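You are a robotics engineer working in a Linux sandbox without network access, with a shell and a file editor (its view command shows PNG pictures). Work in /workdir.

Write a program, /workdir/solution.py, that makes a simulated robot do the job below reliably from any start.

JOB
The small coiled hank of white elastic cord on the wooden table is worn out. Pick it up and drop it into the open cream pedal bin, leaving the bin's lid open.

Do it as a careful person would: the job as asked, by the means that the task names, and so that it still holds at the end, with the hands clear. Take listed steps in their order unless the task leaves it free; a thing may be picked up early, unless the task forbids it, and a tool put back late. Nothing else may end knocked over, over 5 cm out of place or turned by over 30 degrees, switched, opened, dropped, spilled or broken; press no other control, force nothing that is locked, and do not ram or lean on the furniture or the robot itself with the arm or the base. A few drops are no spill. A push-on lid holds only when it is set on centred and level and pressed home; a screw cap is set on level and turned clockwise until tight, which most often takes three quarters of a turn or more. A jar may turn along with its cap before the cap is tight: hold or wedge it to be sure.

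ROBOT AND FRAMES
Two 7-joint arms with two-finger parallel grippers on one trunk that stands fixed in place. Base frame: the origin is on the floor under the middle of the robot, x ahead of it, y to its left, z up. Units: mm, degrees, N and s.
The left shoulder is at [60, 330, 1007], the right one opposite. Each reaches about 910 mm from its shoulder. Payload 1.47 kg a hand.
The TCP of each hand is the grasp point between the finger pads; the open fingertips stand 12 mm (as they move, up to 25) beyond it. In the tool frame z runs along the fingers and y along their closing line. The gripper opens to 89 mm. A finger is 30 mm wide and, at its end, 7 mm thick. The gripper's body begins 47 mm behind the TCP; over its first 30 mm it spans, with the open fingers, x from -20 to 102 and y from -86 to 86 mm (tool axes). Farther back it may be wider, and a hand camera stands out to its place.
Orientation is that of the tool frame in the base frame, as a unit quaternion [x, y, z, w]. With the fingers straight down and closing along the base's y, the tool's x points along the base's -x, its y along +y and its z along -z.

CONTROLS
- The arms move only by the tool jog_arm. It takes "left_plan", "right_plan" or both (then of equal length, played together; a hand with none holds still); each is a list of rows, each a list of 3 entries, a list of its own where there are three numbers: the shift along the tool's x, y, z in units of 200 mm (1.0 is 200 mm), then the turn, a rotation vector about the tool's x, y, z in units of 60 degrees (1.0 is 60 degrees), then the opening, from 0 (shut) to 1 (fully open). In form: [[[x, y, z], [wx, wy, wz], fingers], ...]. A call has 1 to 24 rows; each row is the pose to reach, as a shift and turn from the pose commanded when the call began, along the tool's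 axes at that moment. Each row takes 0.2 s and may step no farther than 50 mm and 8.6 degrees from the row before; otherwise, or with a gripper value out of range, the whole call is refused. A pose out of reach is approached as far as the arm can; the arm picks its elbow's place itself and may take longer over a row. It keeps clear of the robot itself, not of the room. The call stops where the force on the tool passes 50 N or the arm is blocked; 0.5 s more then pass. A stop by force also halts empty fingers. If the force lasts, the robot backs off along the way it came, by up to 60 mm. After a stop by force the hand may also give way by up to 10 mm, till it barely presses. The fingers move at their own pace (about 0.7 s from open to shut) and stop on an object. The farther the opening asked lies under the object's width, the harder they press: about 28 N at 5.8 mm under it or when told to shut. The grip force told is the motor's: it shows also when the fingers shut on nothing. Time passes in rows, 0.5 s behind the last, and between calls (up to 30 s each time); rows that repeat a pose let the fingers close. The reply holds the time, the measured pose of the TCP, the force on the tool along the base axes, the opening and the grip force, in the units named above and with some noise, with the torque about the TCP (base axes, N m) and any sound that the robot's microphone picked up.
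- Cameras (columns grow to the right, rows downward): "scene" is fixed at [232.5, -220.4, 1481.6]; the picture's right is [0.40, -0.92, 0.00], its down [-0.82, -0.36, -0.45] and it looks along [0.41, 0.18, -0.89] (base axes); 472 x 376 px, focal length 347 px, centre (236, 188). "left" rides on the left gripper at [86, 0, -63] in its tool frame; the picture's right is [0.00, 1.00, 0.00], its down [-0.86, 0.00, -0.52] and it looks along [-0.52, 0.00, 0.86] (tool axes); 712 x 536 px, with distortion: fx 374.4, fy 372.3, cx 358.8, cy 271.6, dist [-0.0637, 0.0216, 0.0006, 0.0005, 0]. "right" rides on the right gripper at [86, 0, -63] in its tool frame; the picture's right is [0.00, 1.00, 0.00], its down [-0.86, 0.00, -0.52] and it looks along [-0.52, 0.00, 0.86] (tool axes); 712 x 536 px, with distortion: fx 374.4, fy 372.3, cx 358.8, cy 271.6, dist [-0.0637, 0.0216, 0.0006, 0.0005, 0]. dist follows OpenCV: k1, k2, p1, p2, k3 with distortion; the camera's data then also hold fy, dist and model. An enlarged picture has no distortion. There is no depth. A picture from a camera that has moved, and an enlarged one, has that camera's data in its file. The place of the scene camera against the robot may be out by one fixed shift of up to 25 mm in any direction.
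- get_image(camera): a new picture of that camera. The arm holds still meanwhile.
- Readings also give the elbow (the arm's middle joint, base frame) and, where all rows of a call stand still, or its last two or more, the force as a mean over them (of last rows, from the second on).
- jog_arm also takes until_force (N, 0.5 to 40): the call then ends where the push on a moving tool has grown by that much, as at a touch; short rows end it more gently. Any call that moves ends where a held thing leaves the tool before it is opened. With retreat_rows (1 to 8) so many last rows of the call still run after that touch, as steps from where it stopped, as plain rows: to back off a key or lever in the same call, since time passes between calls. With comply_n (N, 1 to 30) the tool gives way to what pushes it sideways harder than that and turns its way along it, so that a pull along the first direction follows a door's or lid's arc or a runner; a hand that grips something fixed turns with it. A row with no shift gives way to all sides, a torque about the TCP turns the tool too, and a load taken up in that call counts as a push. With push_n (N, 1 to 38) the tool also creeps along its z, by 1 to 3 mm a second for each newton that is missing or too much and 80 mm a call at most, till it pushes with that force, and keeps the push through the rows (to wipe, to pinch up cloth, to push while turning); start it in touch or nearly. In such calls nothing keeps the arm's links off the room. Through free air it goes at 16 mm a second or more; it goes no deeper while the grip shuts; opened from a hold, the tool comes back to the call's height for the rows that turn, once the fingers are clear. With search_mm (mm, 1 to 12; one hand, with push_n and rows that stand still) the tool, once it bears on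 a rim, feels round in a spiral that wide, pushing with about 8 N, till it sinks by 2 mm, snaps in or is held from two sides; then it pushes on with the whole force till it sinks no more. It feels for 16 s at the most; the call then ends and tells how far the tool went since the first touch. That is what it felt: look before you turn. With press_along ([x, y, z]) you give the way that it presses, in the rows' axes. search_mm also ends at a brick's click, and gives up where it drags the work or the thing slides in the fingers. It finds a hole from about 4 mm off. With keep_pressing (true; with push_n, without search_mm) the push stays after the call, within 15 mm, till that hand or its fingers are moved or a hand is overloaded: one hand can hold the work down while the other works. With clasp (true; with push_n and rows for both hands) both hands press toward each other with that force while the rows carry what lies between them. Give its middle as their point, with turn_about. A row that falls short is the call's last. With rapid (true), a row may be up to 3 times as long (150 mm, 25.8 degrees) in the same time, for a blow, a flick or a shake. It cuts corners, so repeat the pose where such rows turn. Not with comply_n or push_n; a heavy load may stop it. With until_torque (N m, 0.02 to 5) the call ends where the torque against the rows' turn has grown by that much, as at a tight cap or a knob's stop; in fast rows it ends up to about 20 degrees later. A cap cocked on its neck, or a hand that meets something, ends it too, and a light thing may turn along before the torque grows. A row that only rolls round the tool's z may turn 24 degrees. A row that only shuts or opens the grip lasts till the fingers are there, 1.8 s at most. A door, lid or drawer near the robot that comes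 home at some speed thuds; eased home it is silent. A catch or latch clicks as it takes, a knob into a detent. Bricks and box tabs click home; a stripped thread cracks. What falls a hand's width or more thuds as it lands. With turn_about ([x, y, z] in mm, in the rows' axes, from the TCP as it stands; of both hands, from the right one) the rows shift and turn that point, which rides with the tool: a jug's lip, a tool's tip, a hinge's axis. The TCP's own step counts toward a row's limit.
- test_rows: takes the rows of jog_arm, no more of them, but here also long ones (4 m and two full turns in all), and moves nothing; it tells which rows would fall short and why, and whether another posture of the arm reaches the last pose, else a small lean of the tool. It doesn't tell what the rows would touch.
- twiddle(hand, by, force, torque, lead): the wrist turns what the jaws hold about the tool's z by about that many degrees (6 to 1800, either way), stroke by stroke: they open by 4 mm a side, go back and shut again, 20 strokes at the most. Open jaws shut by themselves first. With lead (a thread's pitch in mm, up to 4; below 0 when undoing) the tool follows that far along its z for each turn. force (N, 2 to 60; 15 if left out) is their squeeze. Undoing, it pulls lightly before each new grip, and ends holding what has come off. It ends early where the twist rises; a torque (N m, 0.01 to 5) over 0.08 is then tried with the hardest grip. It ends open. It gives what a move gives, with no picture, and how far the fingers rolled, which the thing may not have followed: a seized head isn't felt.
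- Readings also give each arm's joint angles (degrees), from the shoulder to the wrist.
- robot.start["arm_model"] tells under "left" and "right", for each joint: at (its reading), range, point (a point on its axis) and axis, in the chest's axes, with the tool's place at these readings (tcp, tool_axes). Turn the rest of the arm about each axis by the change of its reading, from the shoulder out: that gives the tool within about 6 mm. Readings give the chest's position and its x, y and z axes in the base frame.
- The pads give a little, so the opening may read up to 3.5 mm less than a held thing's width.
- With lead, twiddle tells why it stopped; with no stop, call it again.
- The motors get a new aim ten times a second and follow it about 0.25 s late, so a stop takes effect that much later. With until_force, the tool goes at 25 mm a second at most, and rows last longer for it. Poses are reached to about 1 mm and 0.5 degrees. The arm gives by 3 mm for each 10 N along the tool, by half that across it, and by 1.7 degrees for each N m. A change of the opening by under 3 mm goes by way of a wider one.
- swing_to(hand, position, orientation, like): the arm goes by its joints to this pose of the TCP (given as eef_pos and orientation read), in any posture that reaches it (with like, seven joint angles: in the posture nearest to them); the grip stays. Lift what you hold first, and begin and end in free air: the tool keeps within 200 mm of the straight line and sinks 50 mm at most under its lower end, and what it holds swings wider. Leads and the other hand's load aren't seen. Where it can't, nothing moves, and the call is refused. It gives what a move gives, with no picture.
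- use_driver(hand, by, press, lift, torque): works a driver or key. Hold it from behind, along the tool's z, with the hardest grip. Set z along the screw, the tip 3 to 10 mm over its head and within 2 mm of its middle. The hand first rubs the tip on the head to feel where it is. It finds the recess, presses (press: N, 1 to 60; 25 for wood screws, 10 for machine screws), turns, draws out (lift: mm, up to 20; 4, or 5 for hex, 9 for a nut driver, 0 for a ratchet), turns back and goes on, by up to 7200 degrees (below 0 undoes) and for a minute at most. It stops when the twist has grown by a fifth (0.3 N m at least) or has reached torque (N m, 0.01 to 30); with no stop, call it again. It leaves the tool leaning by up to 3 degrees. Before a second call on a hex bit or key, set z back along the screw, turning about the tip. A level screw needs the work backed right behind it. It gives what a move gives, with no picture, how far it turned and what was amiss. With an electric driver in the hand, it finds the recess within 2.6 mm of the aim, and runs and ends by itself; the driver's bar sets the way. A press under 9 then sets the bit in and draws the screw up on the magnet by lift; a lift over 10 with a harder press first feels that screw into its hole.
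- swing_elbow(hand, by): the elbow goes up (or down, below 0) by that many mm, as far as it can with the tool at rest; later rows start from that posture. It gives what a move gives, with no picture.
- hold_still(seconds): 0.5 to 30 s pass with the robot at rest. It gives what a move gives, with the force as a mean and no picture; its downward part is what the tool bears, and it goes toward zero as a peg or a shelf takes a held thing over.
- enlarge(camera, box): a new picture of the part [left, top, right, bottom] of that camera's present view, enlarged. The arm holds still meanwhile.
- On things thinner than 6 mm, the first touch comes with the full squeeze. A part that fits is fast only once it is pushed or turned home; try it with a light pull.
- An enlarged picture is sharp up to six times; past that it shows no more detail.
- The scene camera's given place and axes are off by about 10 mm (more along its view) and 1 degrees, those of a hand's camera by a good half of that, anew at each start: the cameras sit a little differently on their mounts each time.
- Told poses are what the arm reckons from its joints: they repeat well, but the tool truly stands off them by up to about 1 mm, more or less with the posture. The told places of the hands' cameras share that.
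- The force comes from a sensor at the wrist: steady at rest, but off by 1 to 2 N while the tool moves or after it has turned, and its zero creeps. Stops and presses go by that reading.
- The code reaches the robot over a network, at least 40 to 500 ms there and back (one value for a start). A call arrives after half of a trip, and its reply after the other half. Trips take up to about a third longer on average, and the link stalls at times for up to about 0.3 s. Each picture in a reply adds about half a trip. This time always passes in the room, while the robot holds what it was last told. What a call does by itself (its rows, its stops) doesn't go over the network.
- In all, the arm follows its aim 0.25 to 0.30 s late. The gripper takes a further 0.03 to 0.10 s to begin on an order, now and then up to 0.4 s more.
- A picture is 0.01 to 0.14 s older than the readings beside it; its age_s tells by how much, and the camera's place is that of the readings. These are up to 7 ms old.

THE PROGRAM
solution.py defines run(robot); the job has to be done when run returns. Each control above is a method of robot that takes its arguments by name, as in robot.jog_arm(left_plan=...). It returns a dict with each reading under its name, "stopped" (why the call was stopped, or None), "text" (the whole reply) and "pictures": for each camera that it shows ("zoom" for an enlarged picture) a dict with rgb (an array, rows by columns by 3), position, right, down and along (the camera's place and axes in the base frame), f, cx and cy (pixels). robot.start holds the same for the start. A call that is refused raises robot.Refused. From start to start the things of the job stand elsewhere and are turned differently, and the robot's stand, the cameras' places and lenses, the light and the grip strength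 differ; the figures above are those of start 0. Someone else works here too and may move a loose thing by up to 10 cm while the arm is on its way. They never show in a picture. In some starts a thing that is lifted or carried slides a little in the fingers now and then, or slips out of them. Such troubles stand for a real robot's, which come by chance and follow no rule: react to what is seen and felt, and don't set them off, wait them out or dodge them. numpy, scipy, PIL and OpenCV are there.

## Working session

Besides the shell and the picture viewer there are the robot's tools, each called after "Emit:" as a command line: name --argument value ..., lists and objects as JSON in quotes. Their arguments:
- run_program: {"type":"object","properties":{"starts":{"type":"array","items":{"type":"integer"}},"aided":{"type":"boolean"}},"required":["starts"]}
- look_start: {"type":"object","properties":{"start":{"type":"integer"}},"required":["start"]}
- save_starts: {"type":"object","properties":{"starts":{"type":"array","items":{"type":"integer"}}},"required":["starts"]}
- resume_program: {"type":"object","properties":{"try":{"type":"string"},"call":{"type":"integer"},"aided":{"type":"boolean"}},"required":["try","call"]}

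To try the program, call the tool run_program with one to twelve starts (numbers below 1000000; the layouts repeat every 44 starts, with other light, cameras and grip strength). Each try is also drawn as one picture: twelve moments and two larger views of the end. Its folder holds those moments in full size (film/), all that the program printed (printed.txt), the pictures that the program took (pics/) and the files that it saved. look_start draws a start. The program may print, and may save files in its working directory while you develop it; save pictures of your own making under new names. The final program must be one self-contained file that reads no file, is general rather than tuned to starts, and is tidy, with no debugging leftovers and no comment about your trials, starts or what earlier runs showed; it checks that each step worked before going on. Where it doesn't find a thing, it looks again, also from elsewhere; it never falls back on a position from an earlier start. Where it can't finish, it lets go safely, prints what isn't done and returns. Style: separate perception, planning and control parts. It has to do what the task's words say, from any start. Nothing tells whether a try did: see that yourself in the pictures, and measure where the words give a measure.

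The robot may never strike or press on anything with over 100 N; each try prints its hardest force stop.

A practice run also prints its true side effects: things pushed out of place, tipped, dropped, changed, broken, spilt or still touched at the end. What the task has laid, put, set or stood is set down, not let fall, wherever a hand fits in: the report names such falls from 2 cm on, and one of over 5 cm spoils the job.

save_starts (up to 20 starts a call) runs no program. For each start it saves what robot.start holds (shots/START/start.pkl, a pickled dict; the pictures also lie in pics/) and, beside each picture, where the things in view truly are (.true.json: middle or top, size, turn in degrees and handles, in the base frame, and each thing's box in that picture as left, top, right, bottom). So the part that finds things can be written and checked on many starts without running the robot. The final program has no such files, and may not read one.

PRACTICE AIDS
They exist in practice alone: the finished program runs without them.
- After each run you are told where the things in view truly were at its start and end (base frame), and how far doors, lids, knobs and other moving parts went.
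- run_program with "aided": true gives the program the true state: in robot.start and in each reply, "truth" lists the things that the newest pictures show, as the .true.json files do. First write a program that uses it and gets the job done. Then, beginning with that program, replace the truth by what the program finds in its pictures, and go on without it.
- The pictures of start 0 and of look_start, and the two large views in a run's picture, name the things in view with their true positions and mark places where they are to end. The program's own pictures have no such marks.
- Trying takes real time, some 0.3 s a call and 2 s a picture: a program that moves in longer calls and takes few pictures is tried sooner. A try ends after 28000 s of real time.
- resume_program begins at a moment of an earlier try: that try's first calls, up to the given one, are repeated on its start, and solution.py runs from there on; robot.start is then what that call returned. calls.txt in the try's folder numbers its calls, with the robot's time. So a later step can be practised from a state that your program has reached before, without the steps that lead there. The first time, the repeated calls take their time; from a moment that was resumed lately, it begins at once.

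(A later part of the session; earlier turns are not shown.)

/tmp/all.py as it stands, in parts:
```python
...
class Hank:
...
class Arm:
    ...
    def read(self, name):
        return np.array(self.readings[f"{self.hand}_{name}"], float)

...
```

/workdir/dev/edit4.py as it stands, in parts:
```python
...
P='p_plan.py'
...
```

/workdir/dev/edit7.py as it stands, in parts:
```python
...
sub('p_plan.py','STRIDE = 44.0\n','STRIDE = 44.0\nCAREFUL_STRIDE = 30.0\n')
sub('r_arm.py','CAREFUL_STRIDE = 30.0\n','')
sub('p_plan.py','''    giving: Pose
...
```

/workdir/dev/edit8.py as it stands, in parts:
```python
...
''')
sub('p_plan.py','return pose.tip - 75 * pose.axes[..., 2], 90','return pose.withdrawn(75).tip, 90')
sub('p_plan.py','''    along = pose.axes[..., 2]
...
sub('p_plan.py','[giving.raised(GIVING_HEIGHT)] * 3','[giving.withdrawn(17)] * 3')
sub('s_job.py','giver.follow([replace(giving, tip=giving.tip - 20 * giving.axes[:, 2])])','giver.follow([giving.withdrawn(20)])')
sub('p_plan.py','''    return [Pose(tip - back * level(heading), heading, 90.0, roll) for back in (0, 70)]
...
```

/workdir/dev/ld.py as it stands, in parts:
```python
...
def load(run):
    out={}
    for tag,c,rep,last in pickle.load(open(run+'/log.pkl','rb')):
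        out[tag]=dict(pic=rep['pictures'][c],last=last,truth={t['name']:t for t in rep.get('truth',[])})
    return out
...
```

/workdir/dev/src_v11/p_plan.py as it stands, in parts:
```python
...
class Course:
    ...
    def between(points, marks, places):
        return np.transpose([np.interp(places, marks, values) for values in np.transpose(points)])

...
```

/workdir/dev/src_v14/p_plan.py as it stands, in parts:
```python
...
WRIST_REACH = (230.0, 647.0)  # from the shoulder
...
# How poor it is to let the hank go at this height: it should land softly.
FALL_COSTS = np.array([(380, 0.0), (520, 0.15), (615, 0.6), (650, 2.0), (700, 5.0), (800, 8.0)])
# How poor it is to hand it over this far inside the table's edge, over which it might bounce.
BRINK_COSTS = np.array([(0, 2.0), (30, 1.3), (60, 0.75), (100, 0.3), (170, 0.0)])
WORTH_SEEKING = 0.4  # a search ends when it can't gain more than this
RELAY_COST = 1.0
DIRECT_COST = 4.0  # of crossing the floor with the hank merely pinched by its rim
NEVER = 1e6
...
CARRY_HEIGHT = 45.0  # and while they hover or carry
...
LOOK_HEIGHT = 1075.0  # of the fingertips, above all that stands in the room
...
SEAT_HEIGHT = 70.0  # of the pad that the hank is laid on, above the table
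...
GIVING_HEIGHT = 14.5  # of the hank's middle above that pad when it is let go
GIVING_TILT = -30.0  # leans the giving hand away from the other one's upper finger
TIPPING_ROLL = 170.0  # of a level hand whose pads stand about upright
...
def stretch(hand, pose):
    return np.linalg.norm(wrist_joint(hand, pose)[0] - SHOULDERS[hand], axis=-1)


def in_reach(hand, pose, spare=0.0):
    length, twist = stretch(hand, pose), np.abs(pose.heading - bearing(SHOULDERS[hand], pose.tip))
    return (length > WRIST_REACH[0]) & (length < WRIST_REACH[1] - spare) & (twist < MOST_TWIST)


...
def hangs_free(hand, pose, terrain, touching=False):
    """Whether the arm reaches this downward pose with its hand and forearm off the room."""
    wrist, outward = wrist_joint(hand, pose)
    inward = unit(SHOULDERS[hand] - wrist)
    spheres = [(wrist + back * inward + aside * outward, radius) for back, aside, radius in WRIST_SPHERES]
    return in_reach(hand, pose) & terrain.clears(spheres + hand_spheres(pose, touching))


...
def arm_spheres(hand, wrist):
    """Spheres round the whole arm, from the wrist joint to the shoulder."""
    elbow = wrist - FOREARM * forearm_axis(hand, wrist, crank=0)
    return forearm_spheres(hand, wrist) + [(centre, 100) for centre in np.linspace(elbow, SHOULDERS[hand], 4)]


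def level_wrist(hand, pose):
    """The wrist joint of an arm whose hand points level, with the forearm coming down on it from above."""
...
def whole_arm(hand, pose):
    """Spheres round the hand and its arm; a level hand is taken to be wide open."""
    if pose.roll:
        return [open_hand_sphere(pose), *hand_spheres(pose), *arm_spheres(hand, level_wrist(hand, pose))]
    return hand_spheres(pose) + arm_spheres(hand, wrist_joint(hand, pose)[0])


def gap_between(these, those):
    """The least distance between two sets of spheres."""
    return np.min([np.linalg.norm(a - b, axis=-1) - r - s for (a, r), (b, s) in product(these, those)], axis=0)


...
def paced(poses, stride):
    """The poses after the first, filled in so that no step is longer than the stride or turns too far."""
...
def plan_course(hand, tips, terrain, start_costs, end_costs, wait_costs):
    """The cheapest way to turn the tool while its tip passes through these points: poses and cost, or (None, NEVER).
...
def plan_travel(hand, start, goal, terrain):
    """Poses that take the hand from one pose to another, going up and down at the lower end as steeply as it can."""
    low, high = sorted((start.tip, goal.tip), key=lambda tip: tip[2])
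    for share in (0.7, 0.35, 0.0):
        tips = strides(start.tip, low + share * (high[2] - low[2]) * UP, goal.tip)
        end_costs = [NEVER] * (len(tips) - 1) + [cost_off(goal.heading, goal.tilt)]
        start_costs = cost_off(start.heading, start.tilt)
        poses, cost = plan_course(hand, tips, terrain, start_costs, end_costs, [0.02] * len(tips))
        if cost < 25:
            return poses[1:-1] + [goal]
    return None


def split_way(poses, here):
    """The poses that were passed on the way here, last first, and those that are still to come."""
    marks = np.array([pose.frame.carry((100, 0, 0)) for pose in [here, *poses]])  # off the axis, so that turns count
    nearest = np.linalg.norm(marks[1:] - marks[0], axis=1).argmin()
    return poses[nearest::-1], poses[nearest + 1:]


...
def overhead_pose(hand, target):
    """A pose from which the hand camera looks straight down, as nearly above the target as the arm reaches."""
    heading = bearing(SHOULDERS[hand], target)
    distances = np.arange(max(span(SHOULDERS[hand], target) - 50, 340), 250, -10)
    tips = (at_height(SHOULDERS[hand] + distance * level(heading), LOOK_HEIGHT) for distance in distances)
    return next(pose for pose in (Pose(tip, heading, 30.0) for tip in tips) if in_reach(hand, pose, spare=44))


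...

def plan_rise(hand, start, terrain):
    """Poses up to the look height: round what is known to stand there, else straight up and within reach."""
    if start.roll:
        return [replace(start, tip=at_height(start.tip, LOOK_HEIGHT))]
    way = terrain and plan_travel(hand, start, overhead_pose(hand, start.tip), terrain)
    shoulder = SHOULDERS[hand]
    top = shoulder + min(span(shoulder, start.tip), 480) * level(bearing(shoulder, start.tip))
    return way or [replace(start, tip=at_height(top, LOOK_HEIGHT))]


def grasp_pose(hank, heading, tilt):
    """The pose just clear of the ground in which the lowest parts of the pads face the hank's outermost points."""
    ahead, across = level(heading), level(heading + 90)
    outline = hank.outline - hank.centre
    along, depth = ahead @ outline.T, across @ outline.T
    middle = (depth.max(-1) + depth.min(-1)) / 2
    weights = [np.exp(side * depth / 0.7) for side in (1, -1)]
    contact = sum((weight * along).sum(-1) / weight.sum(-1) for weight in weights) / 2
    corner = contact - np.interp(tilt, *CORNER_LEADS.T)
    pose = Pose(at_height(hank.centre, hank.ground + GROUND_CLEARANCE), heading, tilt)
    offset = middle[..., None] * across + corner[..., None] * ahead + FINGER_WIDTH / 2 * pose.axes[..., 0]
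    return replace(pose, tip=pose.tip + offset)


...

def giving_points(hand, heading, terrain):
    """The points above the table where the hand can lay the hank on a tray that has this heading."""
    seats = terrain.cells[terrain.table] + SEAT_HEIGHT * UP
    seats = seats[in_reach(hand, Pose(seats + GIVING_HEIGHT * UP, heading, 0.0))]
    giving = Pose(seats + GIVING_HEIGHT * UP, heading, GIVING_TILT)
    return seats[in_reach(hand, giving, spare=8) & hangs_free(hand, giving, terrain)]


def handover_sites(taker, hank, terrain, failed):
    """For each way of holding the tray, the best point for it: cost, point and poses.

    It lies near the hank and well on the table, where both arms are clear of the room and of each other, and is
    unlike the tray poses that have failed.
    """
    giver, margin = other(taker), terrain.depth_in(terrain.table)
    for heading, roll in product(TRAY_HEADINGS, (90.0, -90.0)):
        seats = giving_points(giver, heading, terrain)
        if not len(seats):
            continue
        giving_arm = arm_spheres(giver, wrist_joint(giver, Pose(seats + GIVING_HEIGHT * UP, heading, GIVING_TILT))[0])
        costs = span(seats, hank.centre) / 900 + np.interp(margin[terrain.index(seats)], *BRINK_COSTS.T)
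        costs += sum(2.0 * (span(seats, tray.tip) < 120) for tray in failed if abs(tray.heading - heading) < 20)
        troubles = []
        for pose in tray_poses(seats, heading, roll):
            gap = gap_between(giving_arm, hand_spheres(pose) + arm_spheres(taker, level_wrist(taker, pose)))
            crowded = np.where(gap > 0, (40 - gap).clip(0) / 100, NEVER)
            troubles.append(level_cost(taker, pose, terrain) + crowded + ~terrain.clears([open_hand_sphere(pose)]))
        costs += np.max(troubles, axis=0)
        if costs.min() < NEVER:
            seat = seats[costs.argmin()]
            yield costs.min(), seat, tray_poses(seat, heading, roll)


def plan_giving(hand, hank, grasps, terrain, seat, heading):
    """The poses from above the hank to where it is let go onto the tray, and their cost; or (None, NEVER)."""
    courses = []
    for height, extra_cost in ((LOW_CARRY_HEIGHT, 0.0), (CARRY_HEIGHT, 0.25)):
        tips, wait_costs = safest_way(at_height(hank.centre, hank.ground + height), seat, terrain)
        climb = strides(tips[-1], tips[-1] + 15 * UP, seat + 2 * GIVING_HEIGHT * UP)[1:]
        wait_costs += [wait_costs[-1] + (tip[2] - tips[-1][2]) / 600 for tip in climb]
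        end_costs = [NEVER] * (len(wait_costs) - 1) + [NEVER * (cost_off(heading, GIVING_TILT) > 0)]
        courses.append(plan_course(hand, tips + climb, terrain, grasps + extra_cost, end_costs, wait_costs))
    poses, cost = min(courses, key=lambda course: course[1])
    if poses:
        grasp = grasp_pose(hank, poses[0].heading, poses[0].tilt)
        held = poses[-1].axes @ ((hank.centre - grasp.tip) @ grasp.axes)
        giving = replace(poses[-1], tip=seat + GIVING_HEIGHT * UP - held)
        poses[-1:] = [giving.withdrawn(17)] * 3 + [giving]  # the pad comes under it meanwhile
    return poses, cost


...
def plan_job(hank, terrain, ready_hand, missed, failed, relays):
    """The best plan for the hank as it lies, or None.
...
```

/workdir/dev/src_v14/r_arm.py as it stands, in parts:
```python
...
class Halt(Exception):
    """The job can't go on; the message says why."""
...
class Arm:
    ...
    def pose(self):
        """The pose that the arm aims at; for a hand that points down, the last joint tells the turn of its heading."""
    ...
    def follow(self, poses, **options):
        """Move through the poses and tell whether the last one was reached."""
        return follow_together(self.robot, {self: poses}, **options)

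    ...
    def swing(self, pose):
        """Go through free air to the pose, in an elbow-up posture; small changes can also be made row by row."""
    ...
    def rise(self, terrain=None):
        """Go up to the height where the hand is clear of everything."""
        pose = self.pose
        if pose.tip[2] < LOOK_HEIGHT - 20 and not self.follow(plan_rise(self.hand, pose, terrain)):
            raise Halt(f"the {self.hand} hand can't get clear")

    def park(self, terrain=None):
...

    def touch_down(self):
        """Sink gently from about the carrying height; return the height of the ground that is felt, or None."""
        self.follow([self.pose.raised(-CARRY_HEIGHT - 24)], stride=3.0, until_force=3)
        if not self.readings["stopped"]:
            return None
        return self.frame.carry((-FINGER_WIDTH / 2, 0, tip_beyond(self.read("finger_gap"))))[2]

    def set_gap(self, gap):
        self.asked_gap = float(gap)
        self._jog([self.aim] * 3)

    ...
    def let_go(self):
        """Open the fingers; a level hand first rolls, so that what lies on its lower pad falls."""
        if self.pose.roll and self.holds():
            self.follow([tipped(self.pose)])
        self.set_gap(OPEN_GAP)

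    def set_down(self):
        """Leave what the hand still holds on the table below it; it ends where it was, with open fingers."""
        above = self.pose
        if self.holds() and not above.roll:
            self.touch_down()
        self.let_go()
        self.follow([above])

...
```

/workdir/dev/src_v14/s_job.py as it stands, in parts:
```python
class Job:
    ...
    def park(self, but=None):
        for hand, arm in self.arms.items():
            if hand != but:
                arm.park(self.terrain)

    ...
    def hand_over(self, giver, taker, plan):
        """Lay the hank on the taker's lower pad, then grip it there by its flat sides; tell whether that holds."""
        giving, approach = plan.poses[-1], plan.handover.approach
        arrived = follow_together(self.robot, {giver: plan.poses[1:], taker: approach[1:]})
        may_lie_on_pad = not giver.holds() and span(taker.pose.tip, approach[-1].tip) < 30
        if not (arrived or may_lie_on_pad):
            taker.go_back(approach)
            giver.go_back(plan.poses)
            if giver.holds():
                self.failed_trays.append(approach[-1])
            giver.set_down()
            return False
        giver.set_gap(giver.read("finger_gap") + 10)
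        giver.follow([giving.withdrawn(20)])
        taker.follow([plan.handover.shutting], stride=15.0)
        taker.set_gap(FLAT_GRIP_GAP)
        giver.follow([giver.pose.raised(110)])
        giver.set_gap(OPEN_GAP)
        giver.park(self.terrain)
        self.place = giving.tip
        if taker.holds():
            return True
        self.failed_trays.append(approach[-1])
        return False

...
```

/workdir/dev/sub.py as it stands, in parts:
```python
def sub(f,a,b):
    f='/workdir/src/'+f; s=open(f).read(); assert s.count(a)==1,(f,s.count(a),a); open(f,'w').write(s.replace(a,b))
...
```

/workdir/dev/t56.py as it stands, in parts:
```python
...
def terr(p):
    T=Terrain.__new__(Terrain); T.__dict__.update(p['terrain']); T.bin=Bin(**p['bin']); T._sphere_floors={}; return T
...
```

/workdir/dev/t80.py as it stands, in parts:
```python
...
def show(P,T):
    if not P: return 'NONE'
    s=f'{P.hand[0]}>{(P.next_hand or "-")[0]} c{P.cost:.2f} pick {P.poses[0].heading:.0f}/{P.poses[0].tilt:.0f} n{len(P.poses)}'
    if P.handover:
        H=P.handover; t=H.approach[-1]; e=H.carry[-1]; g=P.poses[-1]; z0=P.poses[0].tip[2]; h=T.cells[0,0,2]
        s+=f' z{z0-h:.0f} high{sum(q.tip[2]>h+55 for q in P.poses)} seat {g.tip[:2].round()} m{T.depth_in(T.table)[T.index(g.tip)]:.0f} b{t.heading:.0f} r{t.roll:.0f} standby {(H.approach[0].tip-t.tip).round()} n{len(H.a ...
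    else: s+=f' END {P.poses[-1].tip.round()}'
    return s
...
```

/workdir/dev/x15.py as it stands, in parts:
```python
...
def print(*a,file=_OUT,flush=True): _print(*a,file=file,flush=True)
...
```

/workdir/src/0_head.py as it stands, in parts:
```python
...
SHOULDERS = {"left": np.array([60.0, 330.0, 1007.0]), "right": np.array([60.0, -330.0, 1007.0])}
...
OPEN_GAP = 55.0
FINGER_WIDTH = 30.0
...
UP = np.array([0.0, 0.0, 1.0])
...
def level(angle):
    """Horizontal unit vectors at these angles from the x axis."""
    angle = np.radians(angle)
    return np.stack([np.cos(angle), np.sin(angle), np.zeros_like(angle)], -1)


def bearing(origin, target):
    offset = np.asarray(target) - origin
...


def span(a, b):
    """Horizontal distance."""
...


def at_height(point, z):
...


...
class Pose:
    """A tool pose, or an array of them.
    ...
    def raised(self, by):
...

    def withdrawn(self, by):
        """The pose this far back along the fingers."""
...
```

```bash
cd /workdir/dev && python - <<'E'
from sub import *
sub('p_plan.py','''GIVING_TILT = -30.0  # leans''','''GIVING_BACKOFF = 18.0  # of the giving hand along its fingers while that pad comes or goes
GIVING_TILT = -30.0  # leans''')
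sub('p_plan.py','''    giving = Pose(seats + GIVING_HEIGHT * UP, heading, GIVING_TILT)
    return seats[in_reach(hand, giving, spare=8) & hangs_free(hand, giving, terrain)]
''','''    giving = Pose(seats + GIVING_HEIGHT * UP, heading, GIVING_TILT)
    farthest = replace(giving, tip=giving.tip + FINGER_WIDTH / 2 * level(heading)).withdrawn(GIVING_BACKOFF)
    return seats[in_reach(hand, farthest, spare=2) & in_reach(hand, giving, spare=8) & hangs_free(hand, giving, terrain)]
''')
sub('p_plan.py','[giving.withdrawn(17)] * 3','[giving.withdrawn(GIVING_BACKOFF)] * 3')
sub('p_plan.py','''        poses, cost = plan_course(hand, tips, terrain, start_costs, end_costs, [0.02] * len(tips))
''','''        wait_costs = [0.02 + (high[2] - tip[2]) / 5000 for tip in tips]
        poses, cost = plan_course(hand, tips, terrain, start_costs, end_costs, wait_costs)
''')
sub('p_plan.py','''going up and down at the lower end as steeply as it can."""''','''steeply at the lower end and turning high up."""''')
sub('p_plan.py','return poses[nearest::-1], poses[nearest + 1:]','return poses[max(nearest - 1, 0)::-1], poses[nearest + 1:]')
sub('p_plan.py','(615, 0.6), (650, 2.0), (700, 5.0)','(615, 0.6), (660, 2.0), (700, 5.0)')
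sub('p_plan.py','[(0, 2.0), (30, 1.3), (60, 0.75), (100, 0.3), (170, 0.0)]','[(0, 2.8), (30, 1.7), (60, 0.85), (100, 0.3), (170, 0.0)]')
sub('s_job.py','''giving.withdrawn(20)''','''giving.withdrawn(GIVING_BACKOFF)''')
sub('s_job.py','''        giver.follow([giver.pose.raised(110)])
        giver.set_gap(OPEN_GAP)
''','')
sub('r_arm.py','''        pose = self.pose
        if pose.tip[2] < LOOK_HEIGHT - 20 and not self.follow(plan_rise(self.hand, pose, terrain)):
            raise Halt(f"the {self.hand} hand can't get clear")
''','''        if self.pose.tip[2] > LOOK_HEIGHT - 20:
            return
        way = plan_rise(self.hand, self.pose, terrain)
        if not self.follow(way) and (self.readings["stopped"] or not self.swing(way[-1])):
            raise Halt(f"the {self.hand} hand can't get clear")
''')
sub('r_arm.py','''"""Go up to the height where the hand is clear of everything."""''','''"""Go up to where the hand is clear of everything; an arm that falls short untouched ends by its joints."""''')
E
cat > t84.py <<'E'
from t80 import *
import pickle,glob
def fine(p,shut=True):
    A=p.axes; pts=[p.tip+A@(x,y,z) for x in (-15,15) for y in (-25,25) for z in (0,-25,-50)]
    pts+=[p.tip+A@(x,y,z) for x in (-20,20,60,102) for y in (-70,-35,0,35,70) for z in (-72,-102)]
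    pts+=[p.tip+A@(50*np.cos(a),50*np.sin(a),z) for a in np.arange(0,6.2,.8) for z in (-135,-170,-205,-240,-272)]
    return np.array(pts)
def one(f):
    p=pickle.load(open(f,'rb'))[0]; T=terr(p); h=Hank(**p['hank']); t=time.time(); P=plan_job(h,T,p['args'][0],[],[],0); dt=time.time()-t
    s=f.split('/')[3][9:]; s=f'{s} L{int(s)%44:2d} {show(P,T)} {dt:.0f}s'
    if P and P.handover:
        g=P.poses[-1].withdrawn(GIVING_BACKOFF); w=plan_travel(P.hand,g,overhead_pose(P.hand,g.tip),T)
        s+=f' | st {max(stretch(P.hand,q) for q in P.poses[-4:]):.0f}'
        if not w: return s+' NO RISE'
        Q=paced([g,*w],47); B=P.handover.shutting
        d=[np.linalg.norm(fine(q)[:,None]-fine(B),axis=-1).min() for q in [g]+Q]
        arm=min(gap_between(whole_arm(P.hand,q),arm_spheres(P.next_hand,level_wrist(P.next_hand,B))) for q in Q)
        s+=f' rise n{len(Q)} st {max(stretch(P.hand,q) for q in Q):.0f} d0 {d[0]:.0f} dmin {min(d[1:]):.0f} arm {arm:.0f} '+' '.join(f'{q.tip[2]-g.tip[2]:.0f}:{q.heading:.0f}/{q.tilt:.0f}' for q in Q[:12:3])
    return s
if __name__=='__main__':
    seen={}
    for f in sorted(glob.glob('/workdir/runs/07[456]_*/plans.pkl')): seen[int(f.split('/')[3][9:])%44]=f
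    with Pool(2) as pool:
        for s in pool.imap(one,[seen[k] for k in sorted(seen) if len(sys.argv)<2 or str(k) in sys.argv[1:]]): print(s,flush=True)
E
python t84.py | sed -E 's/standby \[[^]]*\] n[0-9]+ //'
```

```text
264 L 0 l>r c1.02 pick 90/0 n10 z29 high5 seat [721.  73.] m81 b78 r90 end z492 h66 4s | st 630 rise n19 st 647 d0 41 dmin 26 arm 165 0:72/-25 0:66/-10 40:48/5 158:30/15
221 L 1 l>r c1.69 pick 24/35 n17 z29 high5 seat [665. 280.] m284 b66 r-90 end z460 h48 8s | st 601 rise n13 st 631 d0 48 dmin 44 arm 205 21:63/-25 125:48/-15 238:30/0 238:12/15
222 L 2 l>r c0.74 pick 0/0 n18 z29 high5 seat [721.  63.] m170 b78 r90 end z489 h78 6s | st 631 rise n20 st 646 d0 41 dmin 26 arm 165 0:72/-25 0:72/-10 0:54/0 121:36/15
179 L 3 l>r c0.72 pick 126/10 n14 z30 high5 seat [532. 399.] m177 b78 r90 end z488 h78 3s | st 480 rise n12 st 519 d0 46 dmin 42 arm 202 41:72/-25 163:54/-10 233:36/5 233:18/20
268 L 4 l>r c1.67 pick -12/10 n18 z29 high5 seat [713.  78.] m64 b72 r-90 end z485 h72 11s | st 636 rise n17 st 647 d0 46 dmin 32 arm 179 0:66/-25 0:54/-10 83:36/5 201:18/10
225 L 5 l>r c0.95 pick -24/15 n20 z31 high5 seat [722. 119.] m142 b72 r90 end z511 h66 2s | st 640 rise n16 st 647 d0 46 dmin 33 arm 190 0:72/-25 0:54/-10 123:36/5 234:18/10
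226 L 6 l>r c0.78 pick 90/0 n10 z29 high5 seat [731.  93.] m120 b78 r90 end z492 h36 1s | st 637 rise n21 st 646 d0 42 dmin 28 arm 166 0:78/-25 0:72/-10 0:60/0 119:42/15
271 L 7 l>- c4.22 pick -30/15 n25 END [ 442. -136.  380.] 4s
184 L 8 l>r c0.80 pick -12/0 n18 z26 high5 seat [711.  83.] m113 b72 r90 end z493 h48 2s | st 634 rise n17 st 647 d0 41 dmin 26 arm 174 0:66/-25 0:54/-10 79:36/5 192:18/10
229 L 9 l>r c0.96 pick -42/0 n23 z30 high5 seat [721. 113.] m103 b72 r90 end z485 h66 2s | st 640 rise n18 st 644 d0 41 dmin 29 arm 174 41:72/-25 41:66/-10 82:48/5 199:30/15
230 L10 l>r c3.17 pick 60/10 n22 z31 high5 seat [702.  16.] m50 b72 r90 end z479 h72 16s | st 636 rise n21 st 647 d0 45 dmin 31 arm 150 0:72/-25 0:66/-10 0:54/0 126:36/15
231 L11 l>r c0.95 pick -18/0 n11 z32 high5 seat [610. 321.] m80 b24 r90 end z488 h-48 5s | st 627 rise n12 st 619 d0 40 dmin 33 arm 76 40:18/-25 160:0/-10 228:0/5 228:0/20
232 L12 l>r c1.20 pick -36/15 n22 z30 high5 seat [712.  79.] m113 b72 r90 end z484 h72 2s | st 634 rise n17 st 647 d0 47 dmin 32 arm 179 0:66/-25 0:54/-10 83:36/5 202:18/10
277 L13 l>r c3.92 pick 42/15 n13 z29 high5 seat [703.  18.] m99 b72 r-90 end z638 h24 21s | st 637 rise n21 st 647 d0 46 dmin 31 arm 148 0:72/-25 0:66/-10 0:54/5 122:36/15
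278 L14 l>r c2.33 pick -84/35 n32 z31 high5 seat [733. 111.] m99 b78 r90 end z485 h60 11s | st 635 rise n18 st 647 d0 48 dmin 36 arm 184 0:72/-25 0:66/-10 83:48/5 202:30/15
191 L15 l>r c0.93 pick -24/0 n12 z30 high5 seat [452. 272.] m170 b24 r90 end z483 h-30 25s | st 468 rise n12 st 468 d0 41 dmin 35 arm 56 41:18/-25 164:0/-10 234:-6/5 234:-6/20
192 L16 l>r c2.72 pick -12/45 n20 z29 high5 seat [714.  51.] m85 b72 r90 end z485 h60 8s | st 641 rise n19 st 647 d0 48 dmin 37 arm 165 0:72/-25 0:66/-10 42:48/5 167:30/15
237 L17 l>r c2.45 pick -18/40 n21 z29 high5 seat [742. 141.] m99 b78 r90 end z486 h66 1s | st 642 rise n19 st 647 d0 48 dmin 37 arm 174 0:78/-25 0:72/-10 42:54/5 167:36/15
238 L18 l>r c1.68 pick -78/15 n29 z33 high5 seat [723. 127.] m92 b72 r90 end z487 h72 7s | st 640 rise n16 st 646 d0 46 dmin 32 arm 189 0:72/-25 0:54/-10 122:36/5 232:18/10
195 L19 l>r c1.81 pick -66/25 n28 z30 high5 seat [733. 150.] m100 b78 r90 end z528 h90 3s | st 632 rise n17 st 646 d0 47 dmin 34 arm 195 0:72/-25 0:60/-10 128:42/5 219:24/10
240 L20 l>r c0.85 pick 6/5 n17 z30 high5 seat [732. 117.] m99 b78 r90 end z514 h90 1s | st 634 rise n18 st 646 d0 45 dmin 32 arm 181 0:72/-25 0:66/-10 81:48/5 197:30/15
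241 L21 l>r c0.52 pick 102/0 n10 z29 high5 seat [692. 253.] m170 b66 r90 end z487 h66 2s | st 625 rise n13 st 643 d0 42 dmin 36 arm 197 41:60/-25 122:42/-10 232:24/5 232:6/20
242 L22 l>r c2.93 pick 48/30 n16 z30 high5 seat [732.  91.] m120 b78 r90 end z608 h66 9s | st 637 rise n20 st 647 d0 48 dmin 36 arm 172 0:78/-25 0:72/-10 42:54/5 167:36/20
243 L23 l>r c0.78 pick -54/0 n24 z29 high5 seat [570. 220.] m240 b66 r-90 end z486 h30 9s | st 503 rise n13 st 564 d0 40 dmin 34 arm 195 40:60/-30 161:42/-15 230:24/0 230:6/15
156 L24 l>r c0.77 pick 66/0 n10 z30 high5 seat [690.   0.] m103 b72 r90 end z488 h72 4s | st 630 rise n20 st 647 d0 40 dmin 24 arm 141 0:66/-25 0:60/-10 40:48/5 160:30/20
289 L25 l>r c3.22 pick 30/35 n17 z30 high5 seat [732.  91.] m120 b78 r90 end z487 h78 4s | st 637 rise n21 st 646 d0 48 dmin 36 arm 172 0:78/-25 0:72/-10 0:60/0 123:42/15
246 L26 l>r c0.45 pick 84/0 n10 z31 high5 seat [601. 302.] m220 b72 r90 end z486 h66 3s | st 530 rise n13 st 571 d0 41 dmin 36 arm 198 41:66/-25 162:48/-10 232:30/5 232:12/20
247 L27 l>r c1.41 pick -24/30 n22 z30 high5 seat [733. 111.] m156 b78 r90 end z497 h78 6s | st 636 rise n19 st 646 d0 48 dmin 37 arm 173 0:78/-25 0:72/-10 40:54/5 158:36/15
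160 L28 l>r c1.12 pick -60/15 n27 z29 high5 seat [731. 139.] m127 b78 r90 end z483 h78 3s | st 631 rise n18 st 646 d0 46 dmin 33 arm 182 42:78/-25 42:66/-10 83:48/5 202:30/10
249 L29 l>r c2.11 pick -72/20 n29 z30 high5 seat [703.  31.] m85 b72 r90 end z489 h72 18s | st 635 rise n20 st 647 d0 48 dmin 36 arm 159 0:66/-25 0:66/-10 41:48/5 164:30/15
```

```bash
cd /workdir/dev && python - <<'E'
from sub import *
between('p_plan.py','def giving_points(','def handover_sites(','''def retreat_pose(hand, giving):
    """Where the giving hand goes when it has let go: well up, and toward its shoulder so as to stay within reach."""
    return replace(giving, tip=giving.tip + 125 * UP + 50 * level(bearing(giving.tip, SHOULDERS[hand])))


def giving_points(hand, heading, terrain):
    """The points above the table where the hand can lay the hank on a tray that has this heading."""
    seats = terrain.cells[terrain.table] + SEAT_HEIGHT * UP
    farthest = Pose(seats + GIVING_HEIGHT * UP + FINGER_WIDTH / 2 * level(heading), heading, GIVING_TILT)
    seats = seats[in_reach(hand, farthest.withdrawn(GIVING_BACKOFF), spare=2)]
    giving = Pose(seats + GIVING_HEIGHT * UP, heading, GIVING_TILT)
    return seats[hangs_free(hand, giving, terrain) & hangs_free(hand, retreat_pose(hand, giving), terrain)]


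''')
sub('p_plan.py','DIRECT_COST = 4.0','DIRECT_COST = 6.0')
sub('s_job.py','''        giver.park(self.terrain)
''','''        giver.follow([retreat_pose(giver.hand, giving)])
        giver.park(self.terrain)
''')
s=open('t84.py').read()
s=s.replace("g=P.poses[-1].withdrawn(GIVING_BACKOFF); w=plan_travel(P.hand,g,overhead_pose(P.hand,g.tip),T)","g=P.poses[-1].withdrawn(GIVING_BACKOFF); r=retreat_pose(P.hand,P.poses[-1]); w=plan_travel(P.hand,r,overhead_pose(P.hand,r.tip),T)").replace("paced([g,*w],47)","paced([g,r,*w],47)")
open('t84.py','w').write(s)
E
python t84.py | sed -E 's/standby \[[^]]*\] n[0-9]+ //'
```

```text
264 L 0 l>r c0.81 pick 90/0 n10 z29 high5 seat [741.  73.] m98 b84 r90 end z492 h66 3s | st 634 rise n22 st 647 d0 41 dmin 39 arm 187 36:84/-30 109:78/-25 109:66/-10 109:48/5
221 L 1 l>r c1.69 pick 24/35 n17 z29 high5 seat [665. 280.] m284 b66 r-90 end z460 h48 8s | st 601 rise n15 st 609 d0 48 dmin 38 arm 186 36:66/-30 140:60/-25 219:42/-10 238:24/5
222 L 2 l>r c0.74 pick 0/0 n18 z29 high5 seat [721.  63.] m170 b78 r90 end z489 h78 5s | st 631 rise n22 st 647 d0 41 dmin 38 arm 201 36:78/-30 152:78/-30 230:66/-20 230:48/-5
179 L 3 l>r c0.72 pick 126/10 n14 z30 high5 seat [532. 399.] m177 b78 r90 end z488 h78 3s | st 480 rise n15 st 508 d0 46 dmin 35 arm 183 36:78/-30 153:72/-25 233:54/-10 233:36/5
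268 L 4 l>r c1.67 pick -12/10 n18 z29 high5 seat [713.  78.] m64 b72 r-90 end z485 h72 10s | st 636 rise n22 st 645 d0 46 dmin 42 arm 202 36:72/-30 139:72/-30 217:66/-25 236:48/-10
225 L 5 l>r c0.95 pick -24/15 n20 z31 high5 seat [722. 119.] m142 b72 r90 end z511 h66 2s | st 640 rise n20 st 643 d0 46 dmin 42 arm 201 36:72/-30 153:72/-30 234:60/-20 234:42/-10
226 L 6 l>r c0.72 pick 90/0 n10 z29 high5 seat [741.  83.] m135 b84 r90 end z492 h36 1s | st 632 rise n24 st 647 d0 42 dmin 40 arm 204 36:84/-30 150:84/-30 226:72/-15 226:60/0
271 L 7 l>r c4.43 pick -30/15 n21 z30 high5 seat [724. 149.] m14 b72 r90 end z487 h72 3s | st 639 rise n20 st 647 d0 47 dmin 41 arm 199 36:72/-30 153:72/-30 235:60/-25 235:42/-10
184 L 8 l>r c0.80 pick -12/0 n18 z26 high5 seat [711.  83.] m113 b72 r90 end z493 h48 2s | st 634 rise n21 st 647 d0 41 dmin 36 arm 196 36:72/-30 150:72/-30 226:60/-25 226:42/-10
229 L 9 l>r c0.96 pick -42/0 n23 z30 high5 seat [721. 113.] m103 b72 r90 end z485 h66 2s | st 640 rise n21 st 644 d0 41 dmin 35 arm 195 36:72/-30 153:72/-30 234:60/-20 234:42/-10
230 L10 l>r c3.21 pick 60/10 n23 z31 high5 seat [702.   6.] m57 b72 r90 end z479 h72 15s | st 639 rise n24 st 647 d0 45 dmin 42 arm 203 36:72/-30 140:72/-30 220:66/-20 240:54/-5
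231 L11 l>r c0.95 pick -18/0 n11 z32 high5 seat [610. 321.] m80 b24 r90 end z488 h-48 5s | st 627 rise n15 st 616 d0 40 dmin 17 arm 81 36:24/-30 151:18/-25 228:0/-10 228:0/5
232 L12 l>r c1.20 pick -36/15 n22 z30 high5 seat [712.  79.] m113 b72 r90 end z484 h72 2s | st 634 rise n22 st 644 d0 47 dmin 43 arm 203 36:72/-30 139:72/-30 218:66/-25 237:48/-10
277 L13 l>r c3.92 pick 42/15 n13 z29 high5 seat [703.   8.] m106 b72 r-90 end z638 h24 19s | st 640 rise n23 st 647 d0 46 dmin 43 arm 205 36:72/-30 153:72/-30 233:66/-15 233:48/-5
278 L14 l>r c2.33 pick -84/35 n32 z31 high5 seat [733. 111.] m99 b78 r90 end z485 h60 9s | st 635 rise n22 st 645 d0 48 dmin 46 arm 207 36:78/-30 139:78/-30 219:72/-25 238:54/-10
191 L15 l>r c0.93 pick -24/0 n12 z30 high5 seat [452. 272.] m170 b24 r90 end z483 h-30 22s | st 468 rise n15 st 484 d0 41 dmin 20 arm 56 36:24/-30 153:18/-25 234:0/-10 234:-6/5
192 L16 l>r c2.68 pick -12/45 n22 z29 high5 seat [721.  51.] m92 b90 r90 end z485 h60 5s | st 602 rise n23 st 646 d0 48 dmin 50 arm 215 36:90/-30 140:84/-30 219:72/-20 239:54/-5
237 L17 l>r c2.43 pick -18/40 n22 z29 high5 seat [742. 121.] m112 b78 r90 end z486 h66 1s | st 643 rise n23 st 646 d0 48 dmin 46 arm 207 36:78/-30 139:78/-30 219:78/-25 238:60/-10
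238 L18 l>r c1.68 pick -78/15 n29 z33 high5 seat [723. 127.] m92 b72 r90 end z487 h72 6s | st 640 rise n20 st 646 d0 46 dmin 40 arm 199 36:72/-30 152:72/-30 232:60/-20 232:42/-10
195 L19 l>r c1.81 pick -66/25 n28 z30 high5 seat [733. 150.] m100 b78 r90 end z528 h90 3s | st 632 rise n22 st 647 d0 47 dmin 43 arm 204 36:78/-30 141:78/-30 223:72/-30 243:54/-15
240 L20 l>r c0.89 pick 6/5 n18 z30 high5 seat [742. 127.] m99 b78 r90 end z514 h90 1s | st 643 rise n22 st 647 d0 45 dmin 41 arm 203 36:78/-30 152:78/-30 232:72/-20 232:54/-5
241 L21 l>r c0.52 pick 102/0 n10 z29 high5 seat [692. 253.] m170 b66 r90 end z487 h66 2s | st 625 rise n16 st 637 d0 42 dmin 31 arm 180 36:66/-30 152:60/-25 232:42/-10 232:24/5
242 L22 l>r c2.93 pick 48/30 n17 z30 high5 seat [732.  81.] m127 b78 r90 end z608 h66 8s | st 638 rise n23 st 646 d0 48 dmin 46 arm 208 36:78/-30 140:78/-30 219:72/-20 239:54/-5
243 L23 l>r c0.78 pick -54/0 n24 z29 high5 seat [570. 220.] m240 b66 r-90 end z486 h30 8s | st 503 rise n17 st 541 d0 40 dmin 30 arm 182 36:66/-30 152:60/-30 230:42/-15 230:24/0
156 L24 l>r c0.67 pick 66/0 n11 z30 high5 seat [740.  10.] m135 b84 r90 end z488 h72 1s | st 645 NO RISE
289 L25 l>r c3.22 pick 30/35 n17 z30 high5 seat [732.  91.] m120 b78 r90 end z487 h78 4s | st 637 rise n22 st 647 d0 48 dmin 46 arm 208 36:78/-30 153:78/-30 235:66/-15 235:48/-5
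246 L26 l>r c0.45 pick 84/0 n10 z31 high5 seat [601. 302.] m220 b72 r90 end z486 h66 3s | st 530 rise n16 st 554 d0 41 dmin 30 arm 181 36:72/-30 152:66/-25 232:48/-10 232:30/5
247 L27 l>r c1.41 pick -24/30 n22 z30 high5 seat [733. 111.] m156 b78 r90 end z497 h78 5s | st 636 rise n21 st 645 d0 48 dmin 46 arm 207 36:78/-30 150:78/-30 226:66/-20 226:48/-5
160 L28 l>r c1.14 pick -60/15 n26 z29 high5 seat [722. 139.] m120 b72 r90 end z483 h72 3s | st 638 rise n18 st 646 d0 46 dmin 41 arm 199 36:72/-30 139:66/-25 169:48/-10 219:30/0
249 L29 l>r c2.04 pick -72/20 n31 z30 high5 seat [713.  41.] m85 b72 r90 end z489 h72 17s | st 642 rise n22 st 647 d0 48 dmin 45 arm 206 36:72/-30 153:72/-30 234:60/-20 234:48/-5
```

```bash
cd /workdir/dev && python - <<'E'
from sub import *
between('p_plan.py','def retreat_pose(','def giving_points(','''def retreat_pose(hand, giving):
    """Where the giving hand goes when it has let go: well up, and as far toward its shoulder as its reach demands."""
    above = giving.raised(125)
    excess = (stretch(hand, above) - (WRIST_REACH[1] - 25)).clip(min=0)
    return replace(above, tip=above.tip + excess[..., None] * level(bearing(above.tip, SHOULDERS[hand])))


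''')
E
python t84.py 0 1 4 7 11 15 17 20 23 24 26 | sed -E 's/standby \[[^]]*\] n[0-9]+ //'; cd ..; awk 'length>120{print FILENAME": "FNR": "length}' src/*.py
```

```text
264 L 0 l>r c0.81 pick 90/0 n10 z29 high5 seat [741.  73.] m98 b84 r90 end z492 h66 3s | st 634 NO RISE
221 L 1 l>r c1.69 pick 24/35 n17 z29 high5 seat [665. 280.] m284 b66 r-90 end z460 h48 8s | st 601 rise n15 st 645 d0 48 dmin 45 arm 201 36:66/-30 140:60/-25 200:42/-10 238:24/5
268 L 4 l>r c1.67 pick -12/10 n18 z29 high5 seat [713.  78.] m64 b72 r-90 end z485 h72 10s | st 636 rise n23 st 646 d0 46 dmin 41 arm 202 36:72/-30 139:72/-30 217:72/-20 236:54/-5
271 L 7 l>r c4.43 pick -30/15 n21 z30 high5 seat [724. 149.] m14 b72 r90 end z487 h72 3s | st 639 rise n21 st 646 d0 47 dmin 41 arm 200 36:72/-30 153:72/-30 235:66/-20 235:48/-10
231 L11 l>r c0.95 pick -18/0 n11 z32 high5 seat [610. 321.] m80 b24 r90 end z488 h-48 5s | st 627 rise n15 st 628 d0 40 dmin 25 arm 76 36:24/-30 151:18/-25 228:0/-10 228:0/5
191 L15 l>r c0.93 pick -24/0 n12 z30 high5 seat [452. 272.] m170 b24 r90 end z483 h-30 24s | st 468 rise n15 st 516 d0 41 dmin 35 arm 56 36:24/-30 153:18/-25 234:0/-10 234:-6/5
237 L17 l>r c2.43 pick -18/40 n22 z29 high5 seat [742. 121.] m112 b78 r90 end z486 h66 1s | st 643 rise n24 st 647 d0 48 dmin 45 arm 207 36:78/-30 139:78/-30 219:78/-20 238:66/-5
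240 L20 l>r c0.89 pick 6/5 n18 z30 high5 seat [742. 127.] m99 b78 r90 end z514 h90 1s | st 643 rise n23 st 647 d0 45 dmin 41 arm 203 36:78/-30 152:78/-30 232:72/-15 232:60/-5
243 L23 l>r c0.78 pick -54/0 n24 z29 high5 seat [570. 220.] m240 b66 r-90 end z486 h30 9s | st 503 rise n17 st 582 d0 40 dmin 34 arm 188 36:66/-30 152:60/-30 230:42/-15 230:24/0
156 L24 l>r c0.67 pick 66/0 n11 z30 high5 seat [740.  10.] m135 b84 r90 end z488 h72 1s | st 645 NO RISE
246 L26 l>r c0.45 pick 84/0 n10 z31 high5 seat [601. 302.] m220 b72 r90 end z486 h66 3s | st 530 rise n16 st 596 d0 41 dmin 36 arm 195 36:72/-30 152:66/-25 232:48/-10 232:30/5
```

```bash
cd /workdir/dev && python - <<'E'
from sub import *
between('p_plan.py','def plan_rise(','def grasp_pose(','''def plan_rise(hand, start, terrain):
    """Poses up to the look height and well within reach: round what is known to stand there, else straight."""
    if start.roll:
        return [replace(start, tip=at_height(start.tip, LOOK_HEIGHT))]
    shoulder = SHOULDERS[hand]
    top = shoulder + min(span(shoulder, start.tip), 480) * level(bearing(shoulder, start.tip))
    way = terrain and plan_travel(hand, start, overhead_pose(hand, top), terrain)
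    return way or [replace(start, tip=at_height(top, LOOK_HEIGHT))]


''')
s=open('t84.py').read()
s=s.replace("w=plan_travel(P.hand,r,overhead_pose(P.hand,r.tip),T)","w=plan_rise(P.hand,r,T); w=w if len(w)>1 else None; w0=plan_rise(P.hand,P.poses[0],T); s+=f' w0 {len(w0)} '")
open('t84.py','w').write(s)
E
python t84.py | sed -E 's/standby \[[^]]*\] n[0-9]+ //; s/ z[0-9]+ high5//; s/ end z.* w0/ w0/'
```

```text
264 L 0 l>r c0.81 pick 90/0 n10 seat [741.  73.] m98 b84 r90 w0 19  | st 634 rise n24 st 638 d0 41 dmin 38 arm 203 36:84/-30 150:84/-30 201:78/-30 216:60/-30
221 L 1 l>r c1.69 pick 24/35 n17 seat [665. 280.] m284 b66 r-90 w0 10  | st 601 rise n15 st 645 d0 48 dmin 45 arm 194 36:66/-30 140:60/-25 200:42/-10 223:24/5
222 L 2 l>r c0.74 pick 0/0 n18 seat [721.  63.] m170 b78 r90 w0 11  | st 631 rise n23 st 638 d0 41 dmin 37 arm 200 36:78/-30 152:78/-30 206:72/-30 224:54/-30
179 L 3 l>r c0.72 pick 126/10 n14 seat [532. 399.] m177 b78 r90 w0 15  | st 480 rise n15 st 549 d0 46 dmin 42 arm 196 36:78/-30 153:72/-25 233:54/-10 233:36/5
268 L 4 l>r c1.67 pick -12/10 n18 seat [713.  78.] m64 b72 r-90 w0 13  | st 636 rise n23 st 643 d0 46 dmin 41 arm 202 36:72/-30 139:72/-30 205:72/-30 224:54/-30
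225 L 5 l>r c0.95 pick -24/15 n20 seat [722. 119.] m142 b72 r90 w0 13  | st 640 rise n21 st 640 d0 46 dmin 41 arm 201 36:72/-30 153:72/-30 209:66/-30 228:48/-25
226 L 6 l>r c0.72 pick 90/0 n10 seat [741.  83.] m135 b84 r90 w0 18  | st 632 rise n24 st 638 d0 42 dmin 38 arm 203 36:84/-30 150:84/-30 201:78/-30 216:60/-30
271 L 7 l>r c4.43 pick -30/15 n21 seat [724. 149.] m14 b72 r90 w0 13  | st 639 rise n21 st 641 d0 47 dmin 41 arm 200 36:72/-30 153:72/-30 209:66/-30 228:48/-25
184 L 8 l>r c0.80 pick -12/0 n18 seat [711.  83.] m113 b72 r90 w0 12  | st 634 rise n22 st 639 d0 41 dmin 35 arm 196 36:72/-30 150:72/-30 203:66/-30 220:48/-25
229 L 9 l>r c0.96 pick -42/0 n23 seat [721. 113.] m103 b72 r90 w0 12  | st 640 rise n22 st 640 d0 41 dmin 35 arm 195 36:72/-30 153:72/-30 209:66/-30 228:48/-15
230 L10 l>r c3.21 pick 60/10 n23 seat [702.   6.] m57 b72 r90 w0 13  | st 639 rise n24 st 643 d0 45 dmin 40 arm 202 36:72/-30 140:72/-30 207:72/-30 227:54/-30
231 L11 l>r c0.95 pick -18/0 n11 seat [610. 321.] m80 b24 r90 w0 9  | st 627 rise n15 st 628 d0 40 dmin 25 arm 76 36:24/-30 151:18/-25 217:0/-10 228:0/5
232 L12 l>r c1.20 pick -36/15 n22 seat [712.  79.] m113 b72 r90 w0 13  | st 634 rise n23 st 643 d0 47 dmin 42 arm 203 36:72/-30 139:72/-30 205:72/-30 225:54/-30
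277 L13 l>r c3.92 pick 42/15 n13 seat [703.   8.] m106 b72 r-90 w0 13  | st 640 rise n23 st 639 d0 46 dmin 42 arm 204 36:72/-30 153:72/-30 208:66/-30 226:48/-30
278 L14 l>r c2.33 pick -84/35 n32 seat [733. 111.] m99 b78 r90 w0 13  | st 635 rise n23 st 645 d0 48 dmin 45 arm 207 36:78/-30 139:78/-30 206:78/-20 225:60/-5
191 L15 l>r c0.93 pick -24/0 n12 seat [452. 272.] m170 b24 r90 w0 8  | st 468 rise n15 st 516 d0 41 dmin 35 arm 56 36:24/-30 153:18/-25 234:0/-10 234:-6/5
192 L16 l>r c2.68 pick -12/45 n22 seat [721.  51.] m92 b90 r90 w0 16  | st 602 rise n26 st 640 d0 48 dmin 45 arm 209 36:90/-30 140:90/-30 206:90/-30 222:72/-30
237 L17 l>r c2.43 pick -18/40 n22 seat [742. 121.] m112 b78 r90 w0 15  | st 643 rise n23 st 644 d0 48 dmin 45 arm 207 36:78/-30 139:78/-30 206:78/-30 225:60/-30
238 L18 l>r c1.68 pick -78/15 n29 seat [723. 127.] m92 b72 r90 w0 13  | st 640 rise n21 st 640 d0 46 dmin 40 arm 199 36:72/-30 152:72/-30 208:66/-30 226:48/-25
195 L19 l>r c1.81 pick -66/25 n28 seat [733. 150.] m100 b78 r90 w0 13  | st 632 rise n23 st 643 d0 47 dmin 43 arm 205 36:78/-30 141:78/-30 210:78/-30 230:60/-30
240 L20 l>r c0.89 pick 6/5 n18 seat [742. 127.] m99 b78 r90 w0 12  | st 643 rise n22 st 640 d0 45 dmin 41 arm 203 36:78/-30 152:78/-30 207:72/-30 226:54/-30
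241 L21 l>r c0.52 pick 102/0 n10 seat [692. 253.] m170 b66 r90 w0 17  | st 625 rise n18 st 644 d0 42 dmin 33 arm 188 36:66/-30 152:66/-25 210:54/-20 232:36/-5
242 L22 l>r c2.93 pick 48/30 n17 seat [732.  81.] m127 b78 r90 w0 14  | st 638 rise n24 st 643 d0 48 dmin 45 arm 207 36:78/-30 140:78/-30 206:78/-30 226:60/-30
243 L23 l>r c0.78 pick -54/0 n24 seat [570. 220.] m240 b66 r-90 w0 8  | st 503 rise n17 st 582 d0 40 dmin 34 arm 186 36:66/-30 152:60/-30 218:42/-15 230:24/0
156 L24 l>r c0.67 pick 66/0 n11 seat [740.  10.] m135 b84 r90 w0 14  | st 645 rise n25 st 639 d0 40 dmin 37 arm 202 36:84/-30 151:84/-30 203:78/-30 218:60/-30
289 L25 l>r c3.22 pick 30/35 n17 seat [732.  91.] m120 b78 r90 w0 14  | st 637 rise n23 st 640 d0 48 dmin 45 arm 207 36:78/-30 153:78/-30 210:72/-30 229:54/-30
246 L26 l>r c0.45 pick 84/0 n10 seat [601. 302.] m220 b72 r90 w0 15  | st 530 rise n16 st 596 d0 41 dmin 36 arm 190 36:72/-30 152:66/-25 220:48/-10 232:30/5
247 L27 l>r c1.41 pick -24/30 n22 seat [733. 111.] m156 b78 r90 w0 13  | st 636 rise n22 st 644 d0 48 dmin 45 arm 207 36:78/-30 150:78/-30 203:72/-15 220:54/0
160 L28 l>r c1.14 pick -60/15 n26 seat [722. 139.] m120 b72 r90 w0 13  | st 638 rise n22 st 644 d0 46 dmin 41 arm 200 36:72/-30 139:72/-30 206:72/-30 225:54/-30
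249 L29 l>r c2.04 pick -72/20 n31 seat [713.  41.] m85 b72 r90 w0 13  | st 642 rise n22 st 645 d0 48 dmin 45 arm 206 36:72/-30 153:72/-30 209:66/-15 228:48/0
```

```bash
cd /workdir/dev && python - <<'E'
from sub import *
sub('r_arm.py','''    def touch_down(self):
        """Sink gently from about the carrying height; return the height of the ground that is felt, or None."""
        self.follow([self.pose.raised(-CARRY_HEIGHT - 24)], stride=3.0, until_force=3)
''','''    def touch_down(self, depth=CARRY_HEIGHT + 24):
        """Sink gently by this much at most; return the height of the ground that is felt, or None."""
        self.follow([self.pose.raised(-depth)], stride=3.0, until_force=3)
''')
sub('r_arm.py','''            self.touch_down()
        self.let_go()''','''            self.touch_down(2 * SEAT_HEIGHT)
        self.let_go()''')
E
cd .. && awk 'length>120{print FILENAME": "FNR": "length}' src/*.py; ./build.sh dbg; cp -r src dev/src_v15
```

```text
1611 solution.py
```

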